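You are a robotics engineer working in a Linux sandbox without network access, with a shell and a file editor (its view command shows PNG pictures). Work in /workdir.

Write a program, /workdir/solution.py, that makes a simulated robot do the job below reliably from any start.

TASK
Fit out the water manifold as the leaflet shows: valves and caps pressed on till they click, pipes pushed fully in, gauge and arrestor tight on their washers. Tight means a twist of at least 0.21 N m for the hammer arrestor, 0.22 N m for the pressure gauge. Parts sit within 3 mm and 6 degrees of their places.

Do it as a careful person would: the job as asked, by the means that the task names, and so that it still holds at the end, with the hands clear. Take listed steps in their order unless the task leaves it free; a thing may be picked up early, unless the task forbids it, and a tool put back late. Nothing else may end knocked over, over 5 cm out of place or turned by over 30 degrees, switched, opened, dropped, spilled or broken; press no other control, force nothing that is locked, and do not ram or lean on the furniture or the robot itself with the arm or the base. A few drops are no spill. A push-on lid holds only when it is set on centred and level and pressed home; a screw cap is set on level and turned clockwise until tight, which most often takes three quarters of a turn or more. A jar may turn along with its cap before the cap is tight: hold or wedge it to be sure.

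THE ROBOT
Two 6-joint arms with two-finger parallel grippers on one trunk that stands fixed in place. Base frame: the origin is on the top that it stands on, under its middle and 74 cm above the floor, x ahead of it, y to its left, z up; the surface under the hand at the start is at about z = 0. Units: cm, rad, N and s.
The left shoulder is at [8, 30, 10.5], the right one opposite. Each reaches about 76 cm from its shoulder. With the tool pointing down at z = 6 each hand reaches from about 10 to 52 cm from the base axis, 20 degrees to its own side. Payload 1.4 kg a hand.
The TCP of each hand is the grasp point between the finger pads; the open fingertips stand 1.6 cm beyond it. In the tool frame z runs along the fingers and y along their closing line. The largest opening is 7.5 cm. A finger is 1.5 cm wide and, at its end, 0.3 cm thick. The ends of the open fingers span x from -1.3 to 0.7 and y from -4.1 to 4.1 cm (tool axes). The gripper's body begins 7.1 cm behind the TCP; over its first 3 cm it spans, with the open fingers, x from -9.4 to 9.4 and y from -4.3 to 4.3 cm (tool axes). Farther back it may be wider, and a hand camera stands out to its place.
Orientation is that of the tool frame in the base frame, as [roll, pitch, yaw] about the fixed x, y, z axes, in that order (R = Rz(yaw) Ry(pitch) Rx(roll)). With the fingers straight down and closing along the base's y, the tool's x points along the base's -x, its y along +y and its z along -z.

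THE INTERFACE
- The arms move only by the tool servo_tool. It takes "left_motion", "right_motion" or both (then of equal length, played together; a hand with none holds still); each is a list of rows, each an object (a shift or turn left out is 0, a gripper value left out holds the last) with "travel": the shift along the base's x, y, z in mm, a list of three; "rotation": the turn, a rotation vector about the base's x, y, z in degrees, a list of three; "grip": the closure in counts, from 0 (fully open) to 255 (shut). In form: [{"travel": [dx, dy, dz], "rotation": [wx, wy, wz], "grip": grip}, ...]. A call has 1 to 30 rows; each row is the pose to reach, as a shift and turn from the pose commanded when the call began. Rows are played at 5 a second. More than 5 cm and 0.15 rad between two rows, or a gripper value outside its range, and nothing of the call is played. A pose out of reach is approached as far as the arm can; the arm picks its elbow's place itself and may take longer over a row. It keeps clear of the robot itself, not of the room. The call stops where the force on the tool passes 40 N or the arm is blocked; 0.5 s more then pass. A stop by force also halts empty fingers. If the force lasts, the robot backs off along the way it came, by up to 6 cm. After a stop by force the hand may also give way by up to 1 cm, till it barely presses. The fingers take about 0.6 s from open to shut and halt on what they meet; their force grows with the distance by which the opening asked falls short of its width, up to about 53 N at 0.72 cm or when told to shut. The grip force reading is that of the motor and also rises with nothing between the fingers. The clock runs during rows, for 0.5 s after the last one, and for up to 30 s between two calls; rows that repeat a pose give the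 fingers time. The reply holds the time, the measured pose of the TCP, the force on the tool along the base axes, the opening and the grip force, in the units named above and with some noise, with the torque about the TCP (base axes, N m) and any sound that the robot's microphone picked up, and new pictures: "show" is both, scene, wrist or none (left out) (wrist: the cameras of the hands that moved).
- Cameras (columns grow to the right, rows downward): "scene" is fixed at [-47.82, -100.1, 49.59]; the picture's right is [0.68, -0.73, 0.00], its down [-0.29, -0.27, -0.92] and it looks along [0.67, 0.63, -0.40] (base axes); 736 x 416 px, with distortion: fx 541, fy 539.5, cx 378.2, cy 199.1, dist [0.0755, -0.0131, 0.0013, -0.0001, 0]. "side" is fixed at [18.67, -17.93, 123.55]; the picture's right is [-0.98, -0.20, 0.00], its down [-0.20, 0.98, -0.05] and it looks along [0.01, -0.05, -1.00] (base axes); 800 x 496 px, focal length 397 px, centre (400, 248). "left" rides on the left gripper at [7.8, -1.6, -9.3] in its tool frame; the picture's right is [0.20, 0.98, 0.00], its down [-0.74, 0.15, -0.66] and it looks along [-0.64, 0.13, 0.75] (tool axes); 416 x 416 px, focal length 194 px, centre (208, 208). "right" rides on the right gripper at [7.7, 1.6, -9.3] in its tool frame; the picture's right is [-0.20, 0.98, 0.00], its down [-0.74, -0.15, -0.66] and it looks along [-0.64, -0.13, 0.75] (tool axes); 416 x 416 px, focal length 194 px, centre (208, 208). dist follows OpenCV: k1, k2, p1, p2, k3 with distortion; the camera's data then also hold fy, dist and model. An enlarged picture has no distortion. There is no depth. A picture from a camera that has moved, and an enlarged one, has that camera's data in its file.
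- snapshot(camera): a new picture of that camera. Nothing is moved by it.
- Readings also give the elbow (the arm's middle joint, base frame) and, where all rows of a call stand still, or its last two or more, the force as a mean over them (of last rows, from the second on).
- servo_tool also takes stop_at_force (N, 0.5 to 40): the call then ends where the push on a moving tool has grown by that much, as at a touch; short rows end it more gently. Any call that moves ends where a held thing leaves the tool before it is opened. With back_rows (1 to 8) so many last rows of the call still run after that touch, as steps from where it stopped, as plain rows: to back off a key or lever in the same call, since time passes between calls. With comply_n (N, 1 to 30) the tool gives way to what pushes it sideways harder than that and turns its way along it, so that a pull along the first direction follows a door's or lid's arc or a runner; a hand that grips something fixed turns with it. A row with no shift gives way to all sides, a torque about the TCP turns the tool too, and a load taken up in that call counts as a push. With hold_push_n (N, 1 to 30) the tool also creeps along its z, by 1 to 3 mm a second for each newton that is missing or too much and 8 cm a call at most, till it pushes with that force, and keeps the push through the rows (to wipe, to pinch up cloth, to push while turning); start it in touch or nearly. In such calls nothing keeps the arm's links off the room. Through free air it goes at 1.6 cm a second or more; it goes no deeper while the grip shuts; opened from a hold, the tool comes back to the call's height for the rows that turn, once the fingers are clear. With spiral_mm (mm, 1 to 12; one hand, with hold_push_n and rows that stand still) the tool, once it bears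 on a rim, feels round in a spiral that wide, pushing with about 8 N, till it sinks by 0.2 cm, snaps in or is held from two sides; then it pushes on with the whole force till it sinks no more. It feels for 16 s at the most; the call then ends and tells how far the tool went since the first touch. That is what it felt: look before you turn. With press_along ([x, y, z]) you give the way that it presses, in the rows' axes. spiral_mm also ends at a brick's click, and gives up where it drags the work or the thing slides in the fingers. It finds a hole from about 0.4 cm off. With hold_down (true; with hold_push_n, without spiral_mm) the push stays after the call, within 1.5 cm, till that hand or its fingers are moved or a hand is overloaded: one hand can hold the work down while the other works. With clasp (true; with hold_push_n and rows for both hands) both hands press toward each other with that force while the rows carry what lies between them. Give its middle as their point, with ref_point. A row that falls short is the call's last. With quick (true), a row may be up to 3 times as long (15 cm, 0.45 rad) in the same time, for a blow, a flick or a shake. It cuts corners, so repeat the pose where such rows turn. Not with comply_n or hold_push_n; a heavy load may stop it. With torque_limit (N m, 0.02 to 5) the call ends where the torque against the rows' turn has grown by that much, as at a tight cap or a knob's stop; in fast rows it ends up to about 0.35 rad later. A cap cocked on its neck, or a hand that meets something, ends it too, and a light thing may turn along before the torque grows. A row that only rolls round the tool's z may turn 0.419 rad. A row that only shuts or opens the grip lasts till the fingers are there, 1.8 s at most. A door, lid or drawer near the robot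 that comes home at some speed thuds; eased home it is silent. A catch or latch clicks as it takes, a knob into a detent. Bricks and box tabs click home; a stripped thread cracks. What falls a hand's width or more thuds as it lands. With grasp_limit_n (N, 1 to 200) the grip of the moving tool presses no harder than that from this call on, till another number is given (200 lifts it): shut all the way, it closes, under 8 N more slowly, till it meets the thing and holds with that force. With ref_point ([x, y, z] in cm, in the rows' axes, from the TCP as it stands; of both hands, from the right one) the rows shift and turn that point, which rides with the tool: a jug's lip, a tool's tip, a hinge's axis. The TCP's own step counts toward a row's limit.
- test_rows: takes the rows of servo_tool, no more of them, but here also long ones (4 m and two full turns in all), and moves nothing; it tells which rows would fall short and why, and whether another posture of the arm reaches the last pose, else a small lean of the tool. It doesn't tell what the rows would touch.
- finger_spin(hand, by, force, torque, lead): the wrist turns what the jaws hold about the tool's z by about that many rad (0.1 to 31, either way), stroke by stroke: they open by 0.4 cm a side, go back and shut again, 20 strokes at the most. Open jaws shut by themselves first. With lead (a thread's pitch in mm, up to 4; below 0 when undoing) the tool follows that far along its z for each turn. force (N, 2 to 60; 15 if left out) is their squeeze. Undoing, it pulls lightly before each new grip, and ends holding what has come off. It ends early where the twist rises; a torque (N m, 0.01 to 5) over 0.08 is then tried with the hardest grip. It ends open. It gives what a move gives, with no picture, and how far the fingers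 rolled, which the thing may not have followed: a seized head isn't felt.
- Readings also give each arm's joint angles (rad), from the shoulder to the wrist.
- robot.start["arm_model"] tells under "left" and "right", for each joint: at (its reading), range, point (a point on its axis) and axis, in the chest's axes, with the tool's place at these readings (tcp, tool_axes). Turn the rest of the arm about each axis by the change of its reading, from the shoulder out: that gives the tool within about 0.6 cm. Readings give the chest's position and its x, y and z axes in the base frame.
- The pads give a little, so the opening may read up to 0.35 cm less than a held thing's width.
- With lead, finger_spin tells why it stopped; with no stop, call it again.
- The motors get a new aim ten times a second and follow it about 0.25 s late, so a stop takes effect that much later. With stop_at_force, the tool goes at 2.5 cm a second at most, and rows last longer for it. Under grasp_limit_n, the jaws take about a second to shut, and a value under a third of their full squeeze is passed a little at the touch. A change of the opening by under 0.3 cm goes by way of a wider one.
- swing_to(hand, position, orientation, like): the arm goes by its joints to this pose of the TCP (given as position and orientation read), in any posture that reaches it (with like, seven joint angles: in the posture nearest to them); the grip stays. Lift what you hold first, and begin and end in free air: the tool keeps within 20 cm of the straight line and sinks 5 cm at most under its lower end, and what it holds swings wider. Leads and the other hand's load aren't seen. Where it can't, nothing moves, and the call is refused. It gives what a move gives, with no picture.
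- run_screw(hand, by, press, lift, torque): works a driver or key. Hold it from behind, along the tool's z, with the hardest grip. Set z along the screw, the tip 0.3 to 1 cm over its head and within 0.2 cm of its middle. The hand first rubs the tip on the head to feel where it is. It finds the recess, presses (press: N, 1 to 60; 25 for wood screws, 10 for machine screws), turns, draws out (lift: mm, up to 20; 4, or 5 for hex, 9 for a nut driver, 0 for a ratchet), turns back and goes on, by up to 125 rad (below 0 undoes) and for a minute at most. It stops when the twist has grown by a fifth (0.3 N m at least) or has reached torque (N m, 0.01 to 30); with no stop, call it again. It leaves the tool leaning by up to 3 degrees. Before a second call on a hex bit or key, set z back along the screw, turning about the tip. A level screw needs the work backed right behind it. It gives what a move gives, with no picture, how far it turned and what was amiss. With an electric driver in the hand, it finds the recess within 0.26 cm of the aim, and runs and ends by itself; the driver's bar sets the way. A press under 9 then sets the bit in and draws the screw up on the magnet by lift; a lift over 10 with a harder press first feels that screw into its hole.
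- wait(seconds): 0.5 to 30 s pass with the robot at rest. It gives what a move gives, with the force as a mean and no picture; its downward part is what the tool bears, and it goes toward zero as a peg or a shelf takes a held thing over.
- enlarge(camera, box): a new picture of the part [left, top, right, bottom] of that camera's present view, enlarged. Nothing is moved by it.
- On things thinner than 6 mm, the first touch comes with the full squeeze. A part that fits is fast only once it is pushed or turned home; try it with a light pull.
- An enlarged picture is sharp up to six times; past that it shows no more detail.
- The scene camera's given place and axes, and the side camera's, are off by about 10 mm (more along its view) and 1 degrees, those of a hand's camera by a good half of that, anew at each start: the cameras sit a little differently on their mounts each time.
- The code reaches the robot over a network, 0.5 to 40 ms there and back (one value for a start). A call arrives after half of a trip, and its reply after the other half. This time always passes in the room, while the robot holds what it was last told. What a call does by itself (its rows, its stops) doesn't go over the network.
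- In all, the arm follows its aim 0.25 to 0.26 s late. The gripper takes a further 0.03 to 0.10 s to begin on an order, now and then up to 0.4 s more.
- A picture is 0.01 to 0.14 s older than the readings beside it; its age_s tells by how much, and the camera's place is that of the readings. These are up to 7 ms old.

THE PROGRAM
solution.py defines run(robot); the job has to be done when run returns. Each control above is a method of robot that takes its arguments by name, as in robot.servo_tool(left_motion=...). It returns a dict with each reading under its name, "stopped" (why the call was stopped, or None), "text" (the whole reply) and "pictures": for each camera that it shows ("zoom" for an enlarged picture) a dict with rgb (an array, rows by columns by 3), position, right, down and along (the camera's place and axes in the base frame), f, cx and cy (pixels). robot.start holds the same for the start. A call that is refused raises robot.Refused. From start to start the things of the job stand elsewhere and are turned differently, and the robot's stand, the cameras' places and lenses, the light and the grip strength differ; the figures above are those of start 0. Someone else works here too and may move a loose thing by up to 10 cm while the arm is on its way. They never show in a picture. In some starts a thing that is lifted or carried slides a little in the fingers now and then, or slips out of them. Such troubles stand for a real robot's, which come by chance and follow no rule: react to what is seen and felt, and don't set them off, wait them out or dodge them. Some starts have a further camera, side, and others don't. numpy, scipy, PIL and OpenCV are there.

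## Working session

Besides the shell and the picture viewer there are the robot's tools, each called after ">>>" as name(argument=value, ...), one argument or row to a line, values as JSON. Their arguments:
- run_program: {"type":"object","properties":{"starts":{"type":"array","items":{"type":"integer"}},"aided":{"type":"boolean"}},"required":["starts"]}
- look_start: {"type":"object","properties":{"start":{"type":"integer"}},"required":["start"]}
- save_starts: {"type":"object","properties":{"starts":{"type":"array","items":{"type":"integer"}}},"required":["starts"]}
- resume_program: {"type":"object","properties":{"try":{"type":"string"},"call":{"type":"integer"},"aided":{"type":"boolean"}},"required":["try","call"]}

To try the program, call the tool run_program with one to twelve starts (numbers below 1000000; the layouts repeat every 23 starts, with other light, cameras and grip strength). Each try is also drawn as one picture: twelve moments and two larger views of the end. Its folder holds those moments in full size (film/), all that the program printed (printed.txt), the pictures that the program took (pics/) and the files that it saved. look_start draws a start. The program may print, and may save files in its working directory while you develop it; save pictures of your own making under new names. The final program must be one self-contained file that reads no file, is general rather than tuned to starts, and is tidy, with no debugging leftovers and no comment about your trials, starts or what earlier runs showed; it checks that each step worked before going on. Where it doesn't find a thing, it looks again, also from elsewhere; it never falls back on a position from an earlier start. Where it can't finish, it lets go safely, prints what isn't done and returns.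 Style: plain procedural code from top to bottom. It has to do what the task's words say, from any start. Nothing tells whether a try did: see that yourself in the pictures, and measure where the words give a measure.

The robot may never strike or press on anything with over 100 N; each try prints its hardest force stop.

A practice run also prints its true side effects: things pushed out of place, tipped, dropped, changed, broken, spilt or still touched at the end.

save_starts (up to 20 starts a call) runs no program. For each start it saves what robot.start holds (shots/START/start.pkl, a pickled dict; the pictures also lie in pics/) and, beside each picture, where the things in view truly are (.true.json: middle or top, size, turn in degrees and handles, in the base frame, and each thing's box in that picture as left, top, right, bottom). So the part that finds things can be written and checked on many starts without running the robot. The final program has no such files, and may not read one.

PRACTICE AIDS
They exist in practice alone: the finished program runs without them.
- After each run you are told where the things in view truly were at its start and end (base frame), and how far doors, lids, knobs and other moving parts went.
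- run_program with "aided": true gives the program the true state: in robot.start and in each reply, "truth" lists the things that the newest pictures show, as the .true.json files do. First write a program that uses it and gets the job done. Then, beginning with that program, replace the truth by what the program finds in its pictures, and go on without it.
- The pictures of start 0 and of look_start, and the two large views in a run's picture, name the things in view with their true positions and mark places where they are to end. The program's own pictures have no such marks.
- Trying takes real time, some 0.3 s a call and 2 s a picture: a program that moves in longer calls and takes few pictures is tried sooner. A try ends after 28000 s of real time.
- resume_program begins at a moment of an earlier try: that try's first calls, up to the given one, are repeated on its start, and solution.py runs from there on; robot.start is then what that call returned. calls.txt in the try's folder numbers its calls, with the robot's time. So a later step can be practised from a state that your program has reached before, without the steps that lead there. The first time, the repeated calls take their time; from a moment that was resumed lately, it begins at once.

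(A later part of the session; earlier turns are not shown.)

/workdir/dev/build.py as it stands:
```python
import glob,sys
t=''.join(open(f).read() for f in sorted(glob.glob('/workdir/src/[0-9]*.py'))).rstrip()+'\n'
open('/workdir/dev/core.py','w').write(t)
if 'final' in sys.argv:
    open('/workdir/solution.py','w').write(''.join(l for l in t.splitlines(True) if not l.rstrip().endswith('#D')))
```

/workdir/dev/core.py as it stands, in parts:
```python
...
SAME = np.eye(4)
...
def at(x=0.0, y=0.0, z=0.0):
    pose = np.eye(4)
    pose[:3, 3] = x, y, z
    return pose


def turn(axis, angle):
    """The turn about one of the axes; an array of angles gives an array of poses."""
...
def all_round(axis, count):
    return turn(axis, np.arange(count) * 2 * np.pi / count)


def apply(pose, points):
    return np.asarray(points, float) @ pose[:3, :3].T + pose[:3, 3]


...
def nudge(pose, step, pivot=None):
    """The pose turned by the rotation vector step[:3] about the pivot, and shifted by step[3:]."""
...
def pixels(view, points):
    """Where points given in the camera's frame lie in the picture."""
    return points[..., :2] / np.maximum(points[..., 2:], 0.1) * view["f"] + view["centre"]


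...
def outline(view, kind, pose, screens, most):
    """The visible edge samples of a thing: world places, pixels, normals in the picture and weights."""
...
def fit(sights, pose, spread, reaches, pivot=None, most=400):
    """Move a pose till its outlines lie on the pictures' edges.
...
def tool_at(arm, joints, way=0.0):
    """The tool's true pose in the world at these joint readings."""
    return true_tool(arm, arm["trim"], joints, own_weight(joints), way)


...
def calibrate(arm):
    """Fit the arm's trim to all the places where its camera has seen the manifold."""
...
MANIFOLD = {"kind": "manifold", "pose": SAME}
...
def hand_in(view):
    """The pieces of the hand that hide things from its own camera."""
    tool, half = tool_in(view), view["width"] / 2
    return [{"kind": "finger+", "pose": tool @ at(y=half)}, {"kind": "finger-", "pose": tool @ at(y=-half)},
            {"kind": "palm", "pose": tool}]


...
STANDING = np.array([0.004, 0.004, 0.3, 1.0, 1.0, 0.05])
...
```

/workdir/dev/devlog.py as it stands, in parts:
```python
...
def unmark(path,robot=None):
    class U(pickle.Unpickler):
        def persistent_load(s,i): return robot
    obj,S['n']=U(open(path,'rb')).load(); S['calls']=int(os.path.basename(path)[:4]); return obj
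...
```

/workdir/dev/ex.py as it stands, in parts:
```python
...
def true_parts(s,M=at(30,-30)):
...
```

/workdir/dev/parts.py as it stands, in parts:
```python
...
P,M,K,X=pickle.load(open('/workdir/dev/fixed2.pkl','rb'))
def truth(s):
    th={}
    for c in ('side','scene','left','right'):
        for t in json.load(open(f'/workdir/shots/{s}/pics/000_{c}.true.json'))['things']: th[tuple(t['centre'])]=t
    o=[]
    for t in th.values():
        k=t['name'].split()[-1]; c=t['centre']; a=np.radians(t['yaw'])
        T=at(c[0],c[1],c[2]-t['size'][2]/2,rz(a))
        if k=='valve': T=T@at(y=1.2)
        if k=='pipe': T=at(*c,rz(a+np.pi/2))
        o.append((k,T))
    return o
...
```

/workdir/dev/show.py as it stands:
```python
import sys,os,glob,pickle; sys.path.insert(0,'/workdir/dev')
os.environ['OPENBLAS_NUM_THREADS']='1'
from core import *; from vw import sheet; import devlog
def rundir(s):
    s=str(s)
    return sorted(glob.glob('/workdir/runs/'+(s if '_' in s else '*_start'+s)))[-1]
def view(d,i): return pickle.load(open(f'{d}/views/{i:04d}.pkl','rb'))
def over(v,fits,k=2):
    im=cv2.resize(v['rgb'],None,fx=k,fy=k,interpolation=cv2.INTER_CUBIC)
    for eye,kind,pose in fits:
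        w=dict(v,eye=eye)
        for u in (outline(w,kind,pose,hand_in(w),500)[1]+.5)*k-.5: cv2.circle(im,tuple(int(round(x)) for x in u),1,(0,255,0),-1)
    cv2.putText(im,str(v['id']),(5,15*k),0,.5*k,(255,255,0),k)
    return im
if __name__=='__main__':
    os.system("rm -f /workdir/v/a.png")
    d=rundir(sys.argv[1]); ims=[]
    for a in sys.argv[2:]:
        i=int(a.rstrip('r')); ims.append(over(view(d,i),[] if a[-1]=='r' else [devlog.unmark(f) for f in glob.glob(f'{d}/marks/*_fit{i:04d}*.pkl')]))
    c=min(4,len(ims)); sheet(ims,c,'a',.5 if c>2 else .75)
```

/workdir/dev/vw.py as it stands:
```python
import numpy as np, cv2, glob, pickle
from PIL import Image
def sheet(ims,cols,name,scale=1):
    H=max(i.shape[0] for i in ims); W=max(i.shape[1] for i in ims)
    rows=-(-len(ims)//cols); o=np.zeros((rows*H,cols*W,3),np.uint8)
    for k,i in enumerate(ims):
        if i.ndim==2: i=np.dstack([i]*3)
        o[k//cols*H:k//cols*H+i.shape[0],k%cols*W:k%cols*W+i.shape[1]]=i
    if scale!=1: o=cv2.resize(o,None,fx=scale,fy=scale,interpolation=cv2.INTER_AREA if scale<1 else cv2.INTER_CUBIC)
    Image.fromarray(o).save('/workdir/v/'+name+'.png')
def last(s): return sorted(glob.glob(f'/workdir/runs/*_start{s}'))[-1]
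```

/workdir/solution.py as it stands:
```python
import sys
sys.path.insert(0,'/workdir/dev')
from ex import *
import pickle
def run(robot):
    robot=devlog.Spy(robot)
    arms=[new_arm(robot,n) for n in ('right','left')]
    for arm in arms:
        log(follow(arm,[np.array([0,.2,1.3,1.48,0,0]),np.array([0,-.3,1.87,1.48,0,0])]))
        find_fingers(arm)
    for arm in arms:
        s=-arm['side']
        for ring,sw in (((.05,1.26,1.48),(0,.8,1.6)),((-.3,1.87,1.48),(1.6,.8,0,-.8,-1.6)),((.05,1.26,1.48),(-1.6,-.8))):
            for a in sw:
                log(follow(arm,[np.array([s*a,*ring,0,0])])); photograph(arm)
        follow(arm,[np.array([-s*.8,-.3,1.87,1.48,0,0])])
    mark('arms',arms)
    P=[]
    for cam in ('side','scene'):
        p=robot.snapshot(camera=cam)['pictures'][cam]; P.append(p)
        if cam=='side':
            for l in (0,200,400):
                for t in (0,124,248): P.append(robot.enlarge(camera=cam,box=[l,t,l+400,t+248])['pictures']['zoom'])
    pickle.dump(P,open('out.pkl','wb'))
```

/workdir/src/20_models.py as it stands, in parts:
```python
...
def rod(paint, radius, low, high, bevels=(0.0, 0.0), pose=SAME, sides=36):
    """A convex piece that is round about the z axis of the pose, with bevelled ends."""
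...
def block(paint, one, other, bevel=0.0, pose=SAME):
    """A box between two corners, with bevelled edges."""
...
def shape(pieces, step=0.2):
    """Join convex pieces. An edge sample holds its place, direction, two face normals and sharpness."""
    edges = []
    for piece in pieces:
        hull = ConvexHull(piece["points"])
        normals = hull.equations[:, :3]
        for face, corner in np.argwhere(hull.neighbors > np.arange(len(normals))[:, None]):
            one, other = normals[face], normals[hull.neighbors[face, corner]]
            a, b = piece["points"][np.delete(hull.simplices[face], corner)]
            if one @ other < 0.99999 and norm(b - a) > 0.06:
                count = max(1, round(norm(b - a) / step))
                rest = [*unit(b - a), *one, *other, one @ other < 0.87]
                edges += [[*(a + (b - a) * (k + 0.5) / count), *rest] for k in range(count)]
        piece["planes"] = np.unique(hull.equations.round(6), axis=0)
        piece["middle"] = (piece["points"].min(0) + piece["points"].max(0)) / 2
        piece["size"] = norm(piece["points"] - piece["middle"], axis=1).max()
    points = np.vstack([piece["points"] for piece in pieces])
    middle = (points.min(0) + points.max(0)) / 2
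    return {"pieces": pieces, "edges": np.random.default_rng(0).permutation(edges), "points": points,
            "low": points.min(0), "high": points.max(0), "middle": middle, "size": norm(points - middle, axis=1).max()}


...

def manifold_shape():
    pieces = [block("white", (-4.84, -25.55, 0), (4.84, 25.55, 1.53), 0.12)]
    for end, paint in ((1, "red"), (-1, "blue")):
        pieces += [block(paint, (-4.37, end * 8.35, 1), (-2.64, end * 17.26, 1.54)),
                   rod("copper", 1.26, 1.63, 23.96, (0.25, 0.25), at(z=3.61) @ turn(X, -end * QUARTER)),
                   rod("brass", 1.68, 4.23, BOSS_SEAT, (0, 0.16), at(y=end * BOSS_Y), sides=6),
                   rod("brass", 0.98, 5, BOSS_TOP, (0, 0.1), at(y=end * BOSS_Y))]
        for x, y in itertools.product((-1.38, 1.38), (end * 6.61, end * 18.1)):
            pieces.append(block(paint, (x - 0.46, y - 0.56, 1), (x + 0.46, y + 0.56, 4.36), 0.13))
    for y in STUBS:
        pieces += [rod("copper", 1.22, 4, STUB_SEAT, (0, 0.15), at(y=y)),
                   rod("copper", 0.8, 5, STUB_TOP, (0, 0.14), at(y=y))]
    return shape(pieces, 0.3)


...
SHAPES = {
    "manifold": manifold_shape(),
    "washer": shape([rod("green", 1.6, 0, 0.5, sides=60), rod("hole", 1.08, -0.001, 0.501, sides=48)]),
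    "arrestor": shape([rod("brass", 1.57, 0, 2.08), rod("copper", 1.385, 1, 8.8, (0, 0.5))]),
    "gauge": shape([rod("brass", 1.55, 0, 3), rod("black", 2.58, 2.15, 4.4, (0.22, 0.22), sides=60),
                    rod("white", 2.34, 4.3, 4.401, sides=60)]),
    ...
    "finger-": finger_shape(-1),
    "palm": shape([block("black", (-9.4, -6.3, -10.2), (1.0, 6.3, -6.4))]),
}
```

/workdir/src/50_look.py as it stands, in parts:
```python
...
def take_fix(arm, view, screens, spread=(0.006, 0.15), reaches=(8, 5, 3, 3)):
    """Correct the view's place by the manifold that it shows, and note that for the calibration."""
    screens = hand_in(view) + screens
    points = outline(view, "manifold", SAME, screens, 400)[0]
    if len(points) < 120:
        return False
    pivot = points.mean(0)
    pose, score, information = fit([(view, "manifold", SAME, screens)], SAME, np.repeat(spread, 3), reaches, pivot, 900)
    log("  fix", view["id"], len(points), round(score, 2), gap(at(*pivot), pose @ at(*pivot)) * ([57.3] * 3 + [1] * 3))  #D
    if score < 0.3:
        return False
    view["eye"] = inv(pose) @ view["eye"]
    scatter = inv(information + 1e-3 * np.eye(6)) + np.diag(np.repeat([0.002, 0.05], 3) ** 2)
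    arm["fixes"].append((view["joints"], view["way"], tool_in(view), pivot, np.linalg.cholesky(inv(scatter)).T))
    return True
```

View /workdir/v/a.png

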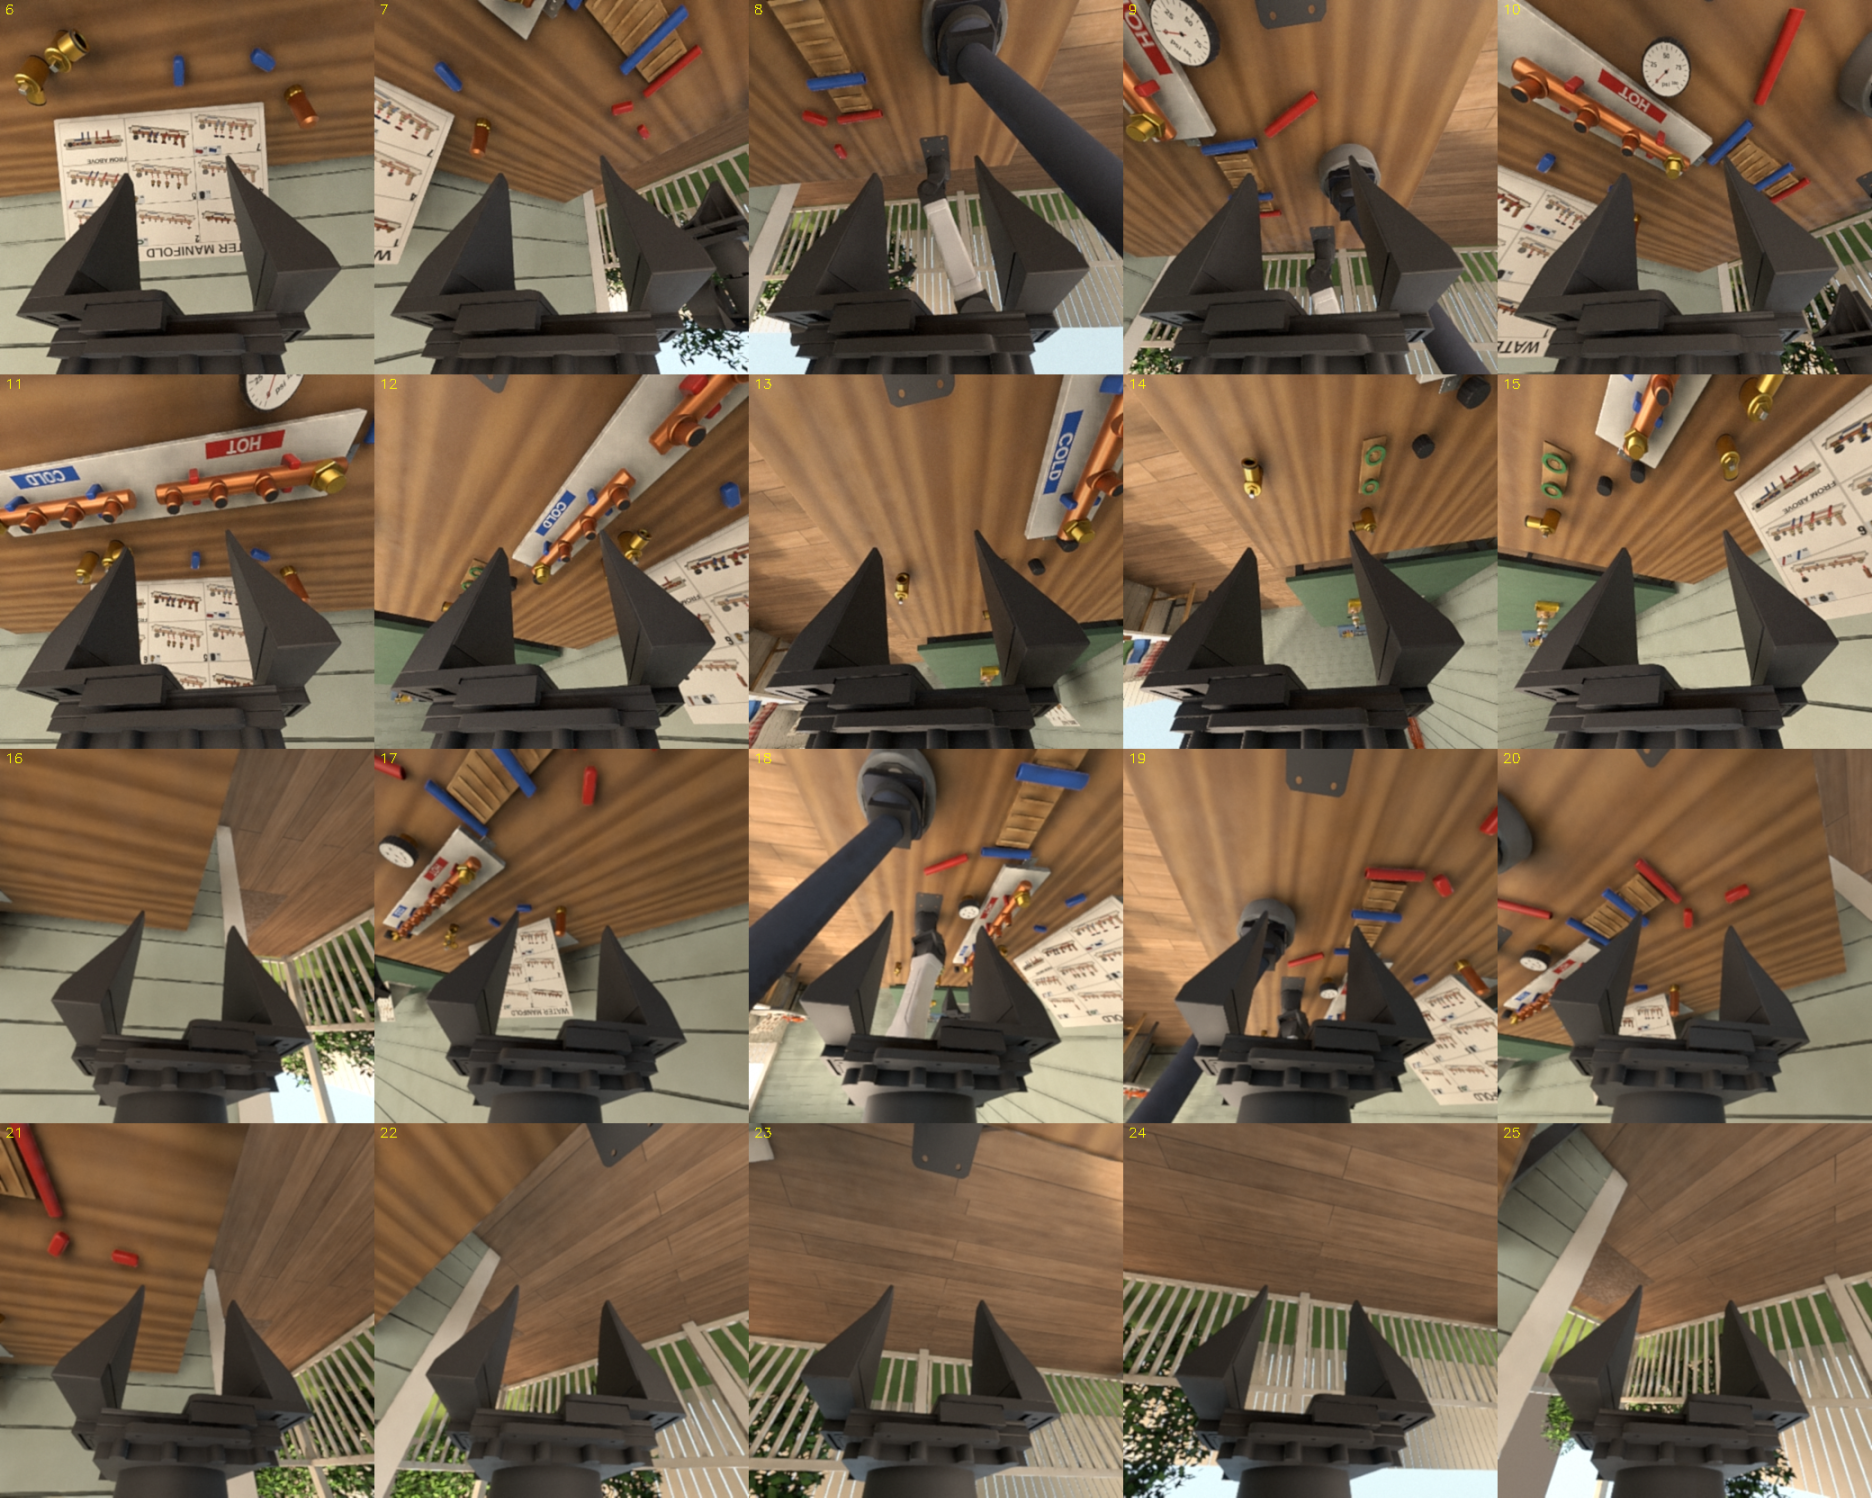

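```bash
cd /workdir; python - <<'E'
import re
p='src/20_models.py'; t=open(p).read()
t=t.replace('''    edges = []
    for piece in pieces:
        hull = ConvexHull(piece["points"])
''','''    edges = []
    for piece in pieces:
        hull, first = ConvexHull(piece["points"]), len(edges)
''')
t=t.replace('''        piece["size"] = norm(piece["points"] - piece["middle"], axis=1).max()
''','''        piece["size"] = norm(piece["points"] - piece["middle"], axis=1).max()
        piece["dots"] = piece["points"] if piece["size"] < 7 else np.array(edges[first:])[:, :3]
''')
t=t.replace('''shape([block("black", (-9.4, -6.3, -10.2), (1.0, 6.3, -6.4))]),''','''shape([block("black", (-9.4, -6.3, -10.2), (1.0, 6.3, -6.4)), rod("black", 3.4, -15, -9, pose=at(-4.4))]),''')
open(p,'w').write(t)
E
cat > src/35_colour.py <<'E'
# ---------------------------------------------------------------- telling things by colour

# Each paint's log(red / green), log(green / blue) and log brightness, and how far these scatter.
PAINTS = {"wood": ((0.35, 0.45, 0.0), (0.08, 0.12, 0.6)), "white": ((0.03, 0.05, 0.5), (0.08, 0.1, 0.4)),
          "black": ((0.03, 0.03, -1.0), (0.1, 0.12, 0.5)), "brass": ((0.33, 1.3, 0.0), (0.13, 0.4, 0.8)),
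          "copper": ((0.7, 0.75, 0.0), (0.1, 0.2, 0.6)), "red": ((1.4, 0.0, 0.0), (0.3, 0.15, 0.6)),
          "blue": ((-0.6, -0.7, 0.0), (0.25, 0.2, 0.6)), "green": ((-0.6, 0.5, 0.0), (0.25, 0.15, 0.6))}
CODE = {paint: number for number, paint in enumerate(PAINTS)}
UNSEEN = len(PAINTS)


def tones(view):
    red, green, blue = cv2.split(np.log(cv2.GaussianBlur(view["rgb"].astype(np.float32), (0, 0), 0.8) + 6))
    return np.dstack([red - green, green - blue, np.maximum(red, green) - np.log(140)])


def silhouette(view, things, margin=0):
    """A picture of the things with the code of its paint on each piece, and UNSEEN around them."""
    drawn = np.full(view["rgb"].shape[:2], UNSEEN, np.uint8)
    for thing in things:
        to_camera = inv(view["eye"]) @ thing["pose"]
        for piece in sorted(SHAPES[thing["kind"]]["pieces"], key=lambda p: -norm(apply(to_camera, p["middle"]))):
            local = apply(to_camera, piece["dots"])
            if (local[:, Z] > 1).any():
                corners = cv2.convexHull(np.round(8 * pixels(view, local[local[:, Z] > 1])).astype(np.int32))
                code = CODE.get(piece["paint"], CODE[thing.get("colour") or "black"])
                cv2.fillConvexPoly(drawn, corners, code, shift=3)
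                if margin:
                    cv2.polylines(drawn, [corners], True, code, 2 * margin, shift=3)
    return drawn


def paints(view, known):
    """The code of the paint at each pixel; UNSEEN on the hand and on the known things."""
    if "paints" not in view:
        tone = tones(view)
        misfits = [(((tone - np.float32(mean)) / np.float32(scatter)) ** 2).sum(2) for mean, scatter in PAINTS.values()]
        view["paints"] = np.argmin(misfits, axis=0).astype(np.uint8)
    return np.where(silhouette(view, hand_in(view) + known, 2) == UNSEEN, view["paints"], UNSEEN)


def on_level(view, pixel, level):
    """The point at that height which a pixel shows; very far off if it looks over the horizon."""
    ray = view["eye"][:3, :3] @ np.r_[(pixel - view["centre"]) / view["f"], 1]
    return view["eye"][:3, 3] + ray * (level - view["eye"][Z, 3]) / min(ray[Z], -1e-3)


def patches(view, painted, paint):
    """The places on the table of the patches of one paint that have about a part's size, largest first."""
    mask = cv2.morphologyEx(np.uint8(painted == CODE[paint]), cv2.MORPH_OPEN, np.ones((2, 2)))
    _, _, stats, middles = cv2.connectedComponentsWithStats(cv2.morphologyEx(mask, cv2.MORPH_CLOSE, np.ones((5, 5))))
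    found = []
    for k in 1 + np.argsort(-stats[1:, cv2.CC_STAT_AREA]):
        point = on_level(view, middles[k], 1.5)
        depth = apply(inv(view["eye"]), point)[Z]
        if depth < 80 and stats[k, cv2.CC_STAT_AREA] > 10 and 1 < stats[k, cv2.CC_STAT_AREA] * (depth / view["f"]) ** 2 < 90:
            found.append(point)
    return found


def likeness(view, poses, probes):
    """For each pose, how many more of its probes (x, y, z, paint code) match the picture than not."""
    painted = np.pad(paints(view, []), 1, constant_values=UNSEEN)
    to_camera = inv(view["eye"]) @ poses
    spots = pixels(view, probes[:, :3] @ to_camera[:, :3, :3].transpose(0, 2, 1) + to_camera[:, None, :3, 3])
    column, row = (spots + 1.5).clip(0, len(painted) - 1).astype(int).T
    seen = painted[row, column].T
    return 2 * (seen == probes[:, 3]).sum(1) - (seen != UNSEEN).sum(1)


def probe_grid(paint, xs, ys, z):
    return [(x, y, z, CODE[paint]) for x in xs for y in ys]


E
cat > dev/t1.py <<'E'
import sys; sys.path.insert(0,'/workdir/dev')
from show import *
import time
ALONG=np.arange(-25,25.1)
PROBES=np.array(probe_grid('white',(-3.5,),ALONG[abs(abs(ALONG)-12.8)>4.6],1.53)+probe_grid('copper',(0,),ALONG[abs(abs(ALONG)-11)<9],3.6)
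  +probe_grid('red',(-4,-3),np.arange(9,17.1,.5),1.53)+probe_grid('blue',(-4,-3),-np.arange(9,17.1,.5),1.53)+probe_grid('wood',(-7,),ALONG[::2],0))
def manifold_in(v):
    painted=paints(v,[])
    poses=[at(*p[:2])@all_round(Z,120)@at(3.5,-end*12.8) for end,paint in((1,'red'),(-1,'blue')) for p in patches(v,painted,paint)]
    if not poses: return 0,SAME,0,0
    poses=np.vstack(poses); L=likeness(v,poses,PROBES); k=np.argmax(L)
    if L[k]<15: return 0,SAME,L[k],0
    sights=[(v,'manifold',SAME,hand_in(v))]
    pts=outline(v,'manifold',poses[k],hand_in(v),3000)[0]
    pose,score,_=fit(sights,poses[k],[.08]*3+[2]*3,(20,16,12,8,5,3),pts.mean(0),300)
    return score,pose,L[k],len(pts)
if __name__=='__main__':
  for s in range(12):
    d=rundir(f'015_start{s}'); t=time.time(); o=[]
    for i in range(6,26):
        v=view(d,i); sc,P,L,n=manifold_in(v)
        if sc: o.append('%d:%.2f L%d n%d (%.0f,%.0f,%.0f)'%(i,sc,L,n,P[0,3],P[1,3],np.degrees(np.arctan2(P[1,0],P[0,0]))))
    print(s,round(time.time()-t,1),' '.join(o))
E
python dev/build.py; python dev/t1.py
```

```text
0 1.2 7:0.10 L26 n1065 (7,11,85) 9:0.45 L20 n472 (23,-37,-3) 10:0.19 L23 n1257 (23,-39,-5) 11:0.52 L56 n2539 (24,-35,-3) 12:0.21 L16 n1891 (25,-39,-4) 13:0.29 L16 n573 (25,-32,-1) 17:0.45 L23 n2333 (25,-35,1) 18:0.10 L30 n476 (5,7,95) 20:0.11 L22 n805 (-0,-23,-55) 21:0.12 L28 n547 (6,7,-87)
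1 1.1 8:0.09 L25 n634 (4,-14,-62) 9:0.48 L33 n664 (30,-30,2) 10:0.12 L36 n799 (-4,4,-110) 11:0.46 L37 n2498 (30,-30,2) 12:0.45 L27 n1309 (30,-29,1) 13:0.59 L16 n373 (30,-29,1) 17:0.45 L53 n2661 (29,-30,-1) 20:0.08 L20 n868 (-4,4,-110)
2 1.1 6:0.03 L17 n166 (44,7,132) 8:0.07 L16 n713 (25,-4,-81) 9:0.43 L23 n575 (29,-31,-2) 10:0.44 L18 n1359 (29,-31,-2) 17:0.10 L20 n1065 (12,4,-93) 18:0.15 L21 n220 (39,8,89) 19:0.11 L32 n716 (46,16,112) 20:0.10 L21 n1145 (46,15,106) 21:0.13 L22 n736 (23,-0,-66)
3 1.1 7:0.48 L20 n1259 (30,-27,-0) 9:0.35 L33 n881 (28,-28,-1) 11:0.34 L38 n2417 (31,-30,-1) 17:0.36 L39 n2607 (31,-32,3) 18:0.20 L36 n226 (35,8,91) 21:0.13 L25 n570 (50,2,-87)
4 1.1 7:0.28 L19 n1179 (29,-23,-0) 8:0.08 L20 n926 (27,-7,-99) 9:0.49 L47 n854 (26,-28,-1) 10:0.12 L24 n1256 (23,16,102) 11:0.46 L64 n2338 (31,-28,-1) 17:0.13 L33 n844 (8,5,82) 18:0.10 L21 n1825 (33,-8,-97) 20:0.10 L24 n1269 (1,8,-80)
5 1.2 8:0.13 L36 n324 (32,-9,-94) 9:0.48 L20 n629 (23,-36,-2) 10:0.17 L24 n566 (-4,10,93) 11:0.29 L40 n2638 (24,-32,-2) 13:0.29 L17 n529 (25,-32,0) 17:0.11 L20 n804 (8,4,87) 19:0.09 L26 n716 (42,19,106) 20:0.24 L31 n993 (20,-28,-7) 21:0.11 L17 n876 (16,7,-71)
6 1.2 7:0.19 L24 n916 (6,3,-88) 9:0.49 L17 n598 (26,-35,2) 10:0.48 L55 n1440 (25,-35,2) 11:0.47 L81 n2523 (25,-35,2) 12:0.18 L22 n1461 (24,-31,3) 13:0.51 L25 n484 (24,-34,2) 17:0.46 L35 n2489 (22,-32,-3) 18:0.25 L35 n200 (10,10,86) 19:0.50 L22 n307 (23,-34,-4) 20:0.30 L31 n1225 (21,-29,-4)
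7 1.1 7:0.58 L15 n1301 (33,-30,4) 9:0.45 L33 n614 (32,-28,4) 10:0.41 L29 n1460 (32,-29,5) 11:0.40 L23 n2350 (30,-30,4) 17:0.33 L33 n2730 (27,-28,-5) 18:0.13 L16 n105 (12,12,84) 20:0.11 L20 n689 (2,-12,-65) 21:0.13 L16 n1038 (9,14,84)
8 1.1 9:0.45 L32 n623 (32,-31,4) 10:0.11 L23 n970 (-2,5,-125) 11:0.49 L62 n2392 (29,-29,3) 17:0.49 L65 n2663 (29,-31,-2) 18:0.12 L16 n1123 (-0,6,-126) 19:0.05 L27 n1357 (23,-4,50) 20:0.12 L22 n666 (6,-15,-70)
9 1.1 7:0.17 L24 n236 (18,-10,-140) 9:0.06 L21 n1270 (21,7,139) 10:0.11 L15 n901 (-2,-5,125) 17:0.43 L33 n1286 (45,-27,41) 18:0.47 L37 n2419 (41,-27,41) 20:0.16 L20 n623 (-1,-20,149) 21:0.05 L17 n787 (16,-1,-32)
10 1.2 7:0.12 L34 n777 (1,8,-85) 9:0.52 L43 n622 (27,-31,-4) 10:0.28 L31 n1389 (29,-31,-3) 11:0.24 L28 n2418 (30,-27,-4) 17:0.50 L19 n2635 (31,-30,1) 18:0.13 L26 n225 (35,9,91) 19:0.11 L22 n1376 (39,6,-88) 20:0.41 L25 n241 (30,-30,2) 21:0.11 L16 n1088 (11,13,88)
11 1.1 9:0.50 L29 n567 (30,-30,1) 10:0.40 L52 n1464 (30,-30,2) 11:0.44 L67 n2470 (29,-30,2) 12:0.23 L19 n1195 (29,-26,2) 17:0.48 L107 n2658 (29,-30,-3) 18:0.45 L37 n1554 (29,-32,-3) 19:0.46 L30 n340 (29,-36,3) 20:0.08 L18 n1165 (-2,9,-110)
```

```bash
cd /workdir; cat > src/75_survey.py <<'E'
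# ---------------------------------------------------------------- finding the manifold and the leaflet

ALONG = np.arange(-25, 25.1)
MANIFOLD_PROBES = np.array(probe_grid("white", [-3.5], ALONG[abs(abs(ALONG) - 12.8) > 4.6], 1.53)
                           + probe_grid("copper", [0], ALONG[abs(abs(ALONG) - 11) < 9], 3.6)
                           + probe_grid("red", [-4, -3], range(9, 18), 1.53)
                           + probe_grid("blue", [-4, -3], range(-17, -8), 1.53))


def find_manifold(arm, view):
    """Seek the manifold by its labels in one view, and calibrate the arm by it. Tells whether it showed."""
    painted, eye = paints(view, []), view["eye"][:3, 3]
    guesses = [SAME] if arm["fixes"] else []
    for end, paint in ((1, "red"), (-1, "blue")):
        for label in patches(view, painted, paint):
            poses = np.vstack([at(*eye + far * (label - eye)) @ all_round(Z, 120) @ at(3.5, -end * 12.8, -1.5)
                               for far in np.arange(0.85, 1.16, 0.05)])
            alike = likeness(view, poses, MANIFOLD_PROBES)
            guesses += [poses[k] for k in np.argsort(-alike)[:2] if alike[k] > 8]
    best = 0.35, None
    for guess in guesses:
        points = outline(view, "manifold", guess, hand_in(view), 600)[0]
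        if len(points) > 450:
            pose, score, _ = fit([(view, "manifold", SAME, hand_in(view))], guess, np.repeat([0.08, 2], 3),
                                 (20, 16, 12, 8, 8, 5, 3), points.mean(0), 300)
            best = max(best, (score, pose), key=lambda found: found[0])
    if best[1] is None:
        return False
    into_world = inv(best[1])
    view["eye"] = into_world @ view["eye"]
    if not arm["fixes"]:
        stand = into_world @ arm["stand"]
        arm["stand"] = at(*stand[:2, 3]) @ turn(Z, np.arctan2(stand[Y, X], stand[X, X]))
    return take_fix(arm, view, [])


E
python - <<'E'
p='src/50_look.py'; t=open(p).read()
t=t.replace('''np.linalg.cholesky(inv(scatter)).T))
''','''np.linalg.cholesky(inv(scatter)).T))
    calibrate(arm)
''').replace("and note that for the calibration","and the arm's calibration with it")
open(p,'w').write(t)
E
python dev/build.py; cat > dev/t1.py <<'E'
import sys; sys.path.insert(0,'/workdir/dev')
from show import *
import time
R={}
for s in range(12):
    d=rundir(f'015_start{s}'); t=time.time(); arms=devlog.unmark(glob.glob(d+'/marks/*arms.pkl')[0]); V=[]
    for arm,ids in zip(arms,(range(6,16),range(16,26))):
        o=[]
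        for i in ids:
            v=view(d,i); v['eye']=tool_at(arm,v['joints'],v['way'])@arm['camera']
            if find_manifold(arm,v): o.append(i)
            V.append((arm,v))
        devlog.S['echo']=1
        print(s,round(time.time()-t,1),o,nudge(arm['stand'],arm['trim'][:6])[:3,3],np.degrees(arm['trim'][7:12]),end=' ')
        if o: calibrate(arm)
        else: print()
        devlog.S['echo']=0
    for arm,v in V:
        v['eye']=tool_at(arm,v['joints'],v['way'])@arm['camera']; v.pop('slopes',0); v.pop('paints',0)
    R[s]=(arms,[v for a,v in V])
pickle.dump(R,open('/workdir/dev/sw.pkl','wb'))
E
python dev/t1.py
```

```text
0 1.7 [9, 10, 11, 12, 13, 15] [-18.99   5.17   0.19] [ 0.66 -0.09 -0.75  0.23 -2.61] calibrate right 6 [0.9  1.16 1.61]
0 2.5 [17] [-18.27  65.06  -0.01] [-0.06 -0.04 -0.25 -2.31  0.02] calibrate left 1 [0.13 0.13 0.13]
1 1.7 [9, 10, 11, 12, 15] [-23.94  -0.04   0.26] [ 0.21  0.24 -0.53  0.62  1.78] calibrate right 5 [0.58 0.97 1.47]
1 2.7 [17] [-23.67  59.5    0.11] [0.12 0.05 0.73 0.4  0.06] calibrate left 1 [0.08 0.08 0.08]
2 1.6 [9, 10, 11, 12, 15] [-23.91   0.21   0.  ] [-0.16 -0.39  0.03  0.67 -2.05] calibrate right 5 [0.67 0.83 1.11]
2 2.6 [17, 18] [-24.39  60.33   0.45] [ 0.32 -0.27 -1.05  1.67 -2.56] calibrate left 2 [0.76 1.09 1.09]
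3 1.5 [7, 9, 13, 15] [-22.21   0.1    0.01] [-0.42  1.14  2.87 -0.6  -1.13] calibrate right 4 [1.06 1.76 2.05]
3 2.5 [17, 18] [-22.58  59.77   0.17] [ 0.48  0.27  2.3  -1.29  1.9 ] calibrate left 2 [0.31 1.25 1.25]
4 1.6 [9, 10, 11, 12, 15] [-22.38   0.24  -0.26] [-0.25  0.15  3.61  3.83  0.12] calibrate right 5 [0.34 1.26 1.78]
4 2.5 [17] [-24.57  59.19   0.21] [-0.59 -0.42 -1.15  2.01 -0.05] calibrate left 1 [0.06 0.06 0.06]
5 1.8 [9, 10, 11, 12, 13, 15] [-18.87   5.19   0.22] [ 0.6   0.21 -0.81  0.98 -1.58] calibrate right 6 [0.97 1.33 1.74]
5 2.9 [17] [-21.69  62.9   -0.03] [-0.6  -0.36 -1.97  2.46 -0.06] calibrate left 1 [0.1 0.1 0.1]
6 1.7 [9, 10, 11, 12, 13, 15] [-19.07   4.86   0.14] [ 0.18  0.08 -0.9   0.35  2.1 ] calibrate right 6 [0.54 0.99 1.34]
6 2.8 [17] [-21.    63.23  -0.15] [-0.49 -0.27 -2.04  1.38  0.  ] calibrate left 1 [0.14 0.14 0.14]
7 1.7 [9, 10, 11, 12, 15] [-23.82  -0.61   0.55] [ 0.13  0.54 -0.59 -2.08  3.77] calibrate right 5 [0.88 1.   2.15]
7 2.6 [17] [-25.47  57.81   0.45] [-0.08 -0.17  1.22  3.04 -0.1 ] calibrate left 1 [0.28 0.28 0.28]
8 1.5 [9, 10, 11, 12, 15] [-25.09  -0.08   0.38] [-0.51  0.25 -3.1   1.73  3.12] calibrate right 5 [0.9  1.17 1.54]
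8 2.5 [17, 18] [-23.35  60.27   0.37] [ 0.63  0.08  0.96  0.81 -1.72] calibrate left 2 [0.24 0.81 0.81]
9 0.6 [] [  6. -30.   0.] [0. 0. 0. 0. 0.] 
9 1.5 [18] [10.83 63.03 -0.18] [0.85 0.57 2.14 1.3  0.04] calibrate left 1 [0.13 0.13 0.13]
10 1.9 [9, 10, 11, 12, 15] [-23.08   0.15   0.08] [ 0.34  0.4   0.95  0.31 -3.23] calibrate right 5 [0.69 0.8  1.56]
10 2.9 [17, 18] [-23.8   60.35   0.45] [ 0.41 -0.14 -0.01  1.24  0.86] calibrate left 2 [0.45 0.49 0.49]
11 1.4 [9, 10, 11, 12, 15] [-23.97   0.02   0.32] [ 0.1   0.68 -1.31  0.92  1.76] calibrate right 5 [0.73 0.85 1.52]
11 2.5 [17, 18] [-23.59  60.4    0.48] [ 0.93  0.06  0.64  0.98 -2.43] calibrate left 2 [0.37 1.36 1.36]
```

```bash
cd /workdir; cat >> dev/vw.py <<'E'
PAL=np.array([(150,110,70),(255,255,255),(0,0,0),(255,230,0),(255,120,0),(255,0,0),(0,60,255),(0,220,0),(128,128,128),(255,0,255)],np.uint8)
E
python - <<'E'
import sys; sys.path.insert(0,'dev')
from show import *; from vw import PAL
V=[view(rundir('015_start9'),i) for i in (6,7,10,11)]+[view(rundir('015_start3'),11)]
sheet([v['rgb'][:300] for v in V]+[PAL[paints(v,[])][:300] for v in V],5,'a',.9)
E
```

```text
(no output)
```

View /workdir/v/a.png

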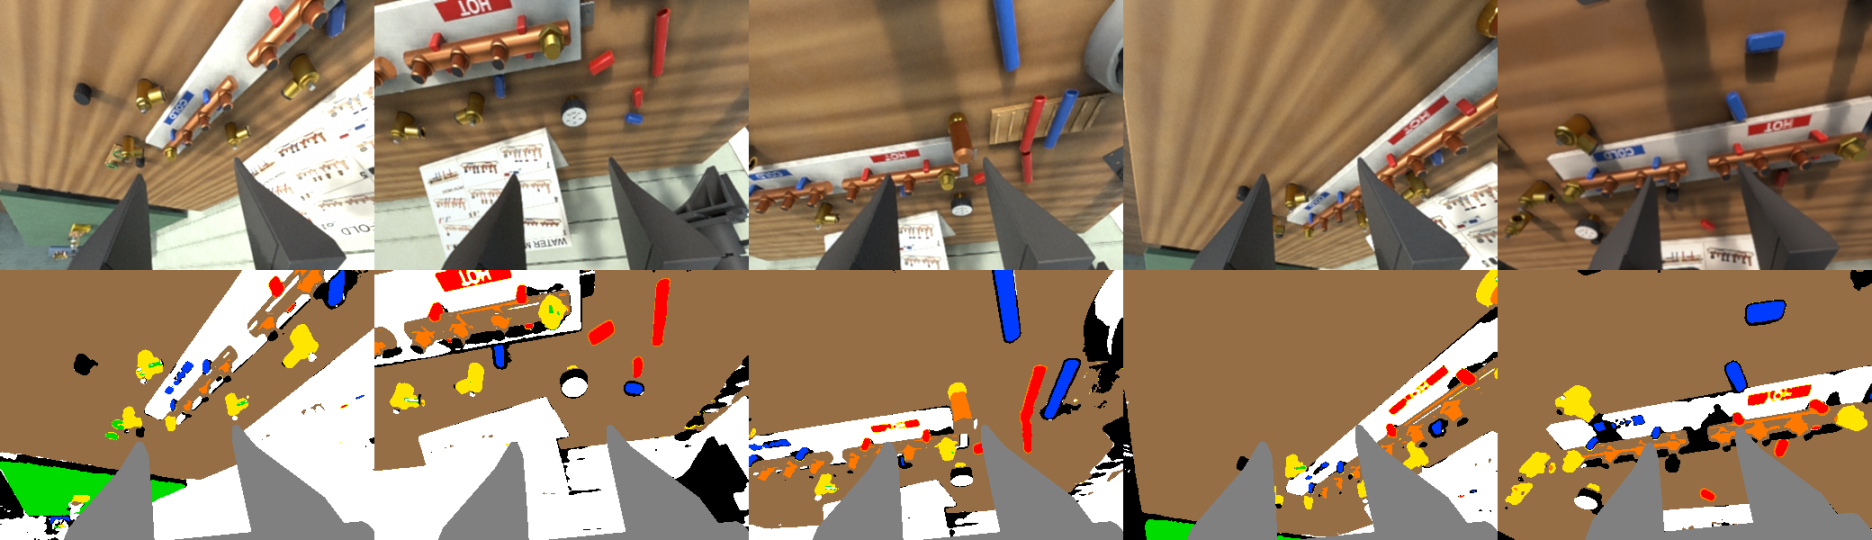

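```bash
cd /workdir; cat >> dev/show.py <<'E'
def truth(s):
    from ex import true_parts
    w=sorted([p['pose'][:2,3] for p in true_parts(s%23,SAME) if p['kind']=='washer'],key=lambda p:-p[1])
    yaw=np.pi/4 if s%23 in (9,16,19) else 0
    c=(w[0]+w[1])/2-apply(turn(Z,yaw),(-9,-36.5,0))[:2]
    if not yaw: c=np.round(c/5)*5
    M=at(*c)@turn(Z,yaw)
    return M,true_parts(s%23,M)
E
python - <<'E'
t=open('/workdir/dev/show.py').read()
i=t.index("if __name__"); j=t.index("def truth")
open('/workdir/dev/show.py','w').write(t[:i]+t[j:]+t[i:j])
E
cat > dev/t2.py <<'E'
import sys; sys.path.insert(0,'/workdir/dev')
from show import *
R=pickle.load(open('/workdir/dev/sw.pkl','rb')); D={}
for s,(arms,V) in R.items():
    M,parts=truth(s)
    for p in parts:
        if p['colour'] not in('red','blue'): p['colour']=None
    for arm in arms:
        if not arm['fixes']: continue
        acc={}
        for v in V:
            if v['arm']!=arm['name'] or v['id'] not in (6,7,9,10,11,12,13,14,15,17,18): continue
            T=tones(v); hand=silhouette(v,hand_in(v),3)!=UNSEEN; er=lambda m,k=3: cv2.erode(np.uint8(m),np.ones((k,k)))>0
            pa=paints(v,[MANIFOLD]+parts); ref=np.median(T[:170][pa[:170]==0],axis=0)
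            def add(k,m): acc.setdefault(k,[]).append(np.c_[T[m],np.tile(ref,(m.sum(),1))])
            add('finger',er(silhouette(v,hand_in(v)[:2])!=UNSEEN,7))
            m=silhouette(v,[MANIFOLD]); oth=silhouette(v,parts,2)!=UNSEEN
            for k in('white','copper'): add(k,er(m==CODE[k])&~hand&~oth)
            w=er(cv2.medianBlur(np.uint8(pa==0),15),7)&(pa!=UNSEEN); w[150:]=0; add('wood',w)
            for p in parts:
                P,sc,_=fit([(v,p['kind'],SAME,hand_in(v)+[MANIFOLD])],p['pose'],STANDING,(8,5,3))
                if sc<.33: continue
                k=dict(valve='brass',cap='black',washer='green').get(p['kind'],p['colour'])
                add(k,er(silhouette(v,[dict(p,pose=P)])==CODE[k],2 if k=='green' else 3)&~hand&(m==UNSEEN))
        acc={k:np.vstack(x) for k,x in acc.items()}; D[s,arm['name']]=acc
        print(s,arm['name'][0],' '.join('%s %5.2f %5.2f %5.2f|'%(k[:3],*(np.median(acc[k],0)[:3] if len(acc.get(k,[])) else [0]*3)) for k in('wood','finger','white','black','copper','brass','red','blue','green')))
pickle.dump(D,open('/workdir/dev/col.pkl','wb'))
E
python dev/t2.py; python - <<'E'
import sys; sys.path.insert(0,'/workdir/dev')
from show import *
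for s in range(23): print(s,truth(s)[0][:2,3],end='; ')
E
```

```text
0 r woo  0.33  0.43 -0.01| fin  0.09  0.10 -0.84| whi  0.08  0.13  0.18| bla  0.11  0.11 -1.09| cop  0.55  0.57 -0.03| bra  0.34  0.99 -0.15| red  1.27  0.27  0.17| blu -0.34 -0.49 -0.59| gre -0.14  0.52 -0.23|
0 l woo  0.32  0.44 -0.06| fin  0.07  0.09 -0.94| whi  0.08  0.13  0.17| bla  0.23  0.28 -0.84| cop  0.53  0.52 -0.01| bra  0.00  0.00  0.00| red  1.00  0.20  0.25| blu -0.37 -0.50 -0.60| gre  0.00  0.00  0.00|
1 r woo  0.27  0.32  0.17| fin  0.03 -0.01 -0.68| whi  0.03  0.03  0.27| bla  0.05 -0.02 -1.06| cop  0.47  0.41  0.04| bra  0.38  0.90 -0.07| red  1.12  0.11  0.16| blu -0.47 -0.61 -0.40| gre -0.30  0.38  0.15|
1 l woo  0.30  0.37 -0.00| fin  0.03 -0.01 -0.89| whi  0.05  0.05  0.22| bla  0.12  0.05 -1.11| cop  0.50  0.42 -0.01| bra  0.00  0.00  0.00| red  1.15  0.09  0.13| blu -0.42 -0.58 -0.51| gre  0.00  0.00  0.00|
2 r woo  0.28  0.35  0.09| fin  0.03  0.01 -0.82| whi  0.04  0.06  0.21| bla  0.05  0.02 -0.80| cop  0.49  0.47 -0.02| bra  0.40  0.95 -0.16| red  1.10  0.16  0.09| blu -0.40 -0.57 -0.53| gre -0.25  0.43 -0.01|
2 l woo  0.31  0.36  0.08| fin  0.04 -0.00 -0.99| whi  0.07  0.07  0.18| bla  0.17  0.08 -1.18| cop  0.54  0.48 -0.00| bra  0.39  0.93 -0.18| red  1.17  0.11  0.17| blu -0.45 -0.59 -0.50| gre  0.01  0.46 -0.15|
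3 r woo  0.33  0.39 -0.10| fin  0.07  0.03 -1.03| whi  0.07  0.08 -0.11| bla  0.07  0.04 -1.27| cop  0.50  0.47 -0.32| bra  0.32  0.94 -0.38| red  1.27  0.21 -0.00| blu -0.41 -0.57 -0.74| gre -0.19  0.44 -0.67|
3 l woo  0.30  0.38 -0.16| fin  0.03 -0.01 -0.98| whi  0.05  0.05  0.07| bla  0.08  0.08 -1.41| cop  0.53  0.45 -0.23| bra  0.41  0.89 -0.25| red  1.23  0.11  0.11| blu -0.49 -0.61 -0.63| gre  0.00  0.00  0.00|
4 r woo  0.36  0.46 -0.06| fin  0.12  0.13 -0.73| whi  0.12  0.16  0.10| bla  0.12  0.13 -1.13| cop  0.57  0.58 -0.04| bra  0.51  1.18 -0.27| red  1.27  0.29 -0.10| blu -0.40 -0.50 -0.61| gre -0.16  0.54 -0.11|
4 l woo  0.32  0.42 -0.13| fin  0.07  0.06 -0.86| whi  0.08  0.11  0.12| bla  0.12  0.09 -1.19| cop  0.54  0.48 -0.07| bra  0.00  0.00  0.00| red  1.21  0.22  0.10| blu -0.41 -0.54 -0.66| gre  0.00  0.00  0.00|
5 r woo  0.30  0.39 -0.07| fin  0.04  0.05 -0.96| whi  0.06  0.10  0.11| bla  0.05  0.06 -1.22| cop  0.50  0.53 -0.10| bra  0.35  0.96 -0.28| red  1.21  0.20  0.09| blu -0.36 -0.52 -0.69| gre -0.15  0.48 -0.25|
5 l woo  0.32  0.41 -0.20| fin  0.04  0.03 -1.08| whi  0.08  0.10 -0.00| bla  0.11  0.08 -1.51| cop  0.57  0.49 -0.19| bra  0.41  0.98 -0.33| red  1.22  0.17  0.03| blu -0.43 -0.57 -0.78| gre  0.00  0.00  0.00|
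6 r woo  0.34  0.38 -0.11| fin  0.08  0.04 -0.98| whi  0.08  0.07  0.04| bla  0.09  0.03 -1.29| cop  0.53  0.49 -0.26| bra  0.46  1.04 -0.46| red  1.28  0.17 -0.16| blu -0.40 -0.57 -0.85| gre -0.18  0.46 -0.23|
6 l woo  0.30  0.35 -0.14| fin  0.03 -0.03 -0.88| whi  0.05  0.03  0.01| bla  0.07  0.01 -1.53| cop  0.52  0.40 -0.21| bra  0.39  0.88 -0.41| red  1.13  0.07 -0.14| blu -0.35 -0.59 -0.67| gre  0.00  0.00  0.00|
7 r woo  0.30  0.37 -0.00| fin  0.03  0.02 -0.92| whi  0.05  0.07  0.12| bla  0.07  0.02 -1.15| cop  0.50  0.47 -0.04| bra  0.40  0.94 -0.32| red  1.12  0.16  0.12| blu -0.39 -0.55 -0.57| gre -0.24  0.45 -0.18|
7 l woo  0.30  0.37 -0.06| fin  0.02 -0.01 -0.95| whi  0.06  0.07  0.11| bla  0.08  0.03 -1.12| cop  0.50  0.42  0.00| bra  0.38  0.74 -0.60| red  1.04  0.13  0.19| blu -0.43 -0.58 -0.58| gre  0.00  0.00  0.00|
8 r woo  0.28  0.35  0.03| fin  0.04  0.04 -0.87| whi  0.03  0.06  0.19| bla  0.05  0.04 -1.07| cop  0.50  0.49 -0.04| bra  0.33  0.90 -0.19| red  1.11  0.14  0.04| blu -0.44 -0.59 -0.56| gre -0.26  0.43 -0.05|
8 l woo  0.30  0.37 -0.03| fin  0.04  0.03 -0.93| whi  0.05  0.07  0.22| bla  0.15  0.14 -1.09| cop  0.55  0.50 -0.06| bra  0.38  0.93 -0.18| red  1.16  0.16  0.12| blu -0.48 -0.59 -0.61| gre  0.00  0.00  0.00|
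9 l woo  0.25  0.37  0.05| fin -0.01  0.03 -0.89| whi  0.00  0.08 -0.01| bla  0.17  0.32 -0.97| cop  0.42  0.36 -0.01| bra  0.31  0.90 -0.33| red  1.09  0.19  0.18| blu -0.45 -0.55 -0.53| gre  0.00  0.00  0.00|
10 r woo  0.34  0.43  0.11| fin  0.09  0.08 -0.83| whi  0.10  0.13  0.24| bla  0.13  0.10 -1.01| cop  0.54  0.54  0.01| bra  0.51  1.13 -0.08| red  1.21  0.24  0.17| blu -0.35 -0.50 -0.56| gre -0.17  0.51 -0.09|
10 l woo  0.24  0.37  0.10| fin -0.03 -0.01 -0.96| whi  0.00  0.07  0.25| bla  0.06  0.11 -0.90| cop  0.47  0.47 -0.00| bra  0.38  0.95 -0.19| red  1.10  0.10  0.16| blu -0.48 -0.58 -0.41| gre -0.04  0.41  0.06|
11 r woo  0.32  0.36 -0.00| fin  0.07  0.02 -0.79| whi  0.07  0.05  0.17| bla  0.10  0.03 -1.06| cop  0.53  0.48 -0.06| bra  0.29  0.86 -0.23| red  1.16  0.16  0.13| blu -0.36 -0.57 -0.68| gre -0.26  0.42 -0.11|
11 l woo  0.31  0.35 -0.07| fin  0.05  0.00 -0.83| whi  0.06  0.04  0.18| bla  0.16  0.09 -1.17| cop  0.58  0.47 -0.11| bra  0.29  0.85 -0.44| red  1.20  0.12  0.14| blu -0.43 -0.60 -0.62| gre  0.03  0.39 -0.64|
0 [ 25. -35.]; 1 [ 30. -30.]; 2 [ 30. -30.]; 3 [ 30. -30.]; 4 [ 30. -30.]; 5 [ 25. -35.]; 6 [ 25. -35.]; 7 [ 30. -30.]; 8 [ 30. -30.]; 9 [ 42.6  -21.38]; 10 [ 30. -30.]; 11 [ 30. -30.]; 12 [ 30. -30.]; 13 [ 30. -30.]; 14 [ 30. -30.]; 15 [ 30. -30.]; 16 [ 42.5  -21.08]; 17 [ 30. -30.]; 18 [ 30. -30.]; 19 [ 42.45 -21.23]; 20 [30.  0.]; 21 [ 30. -35.]; 22 [ 30. -30.]; 
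```

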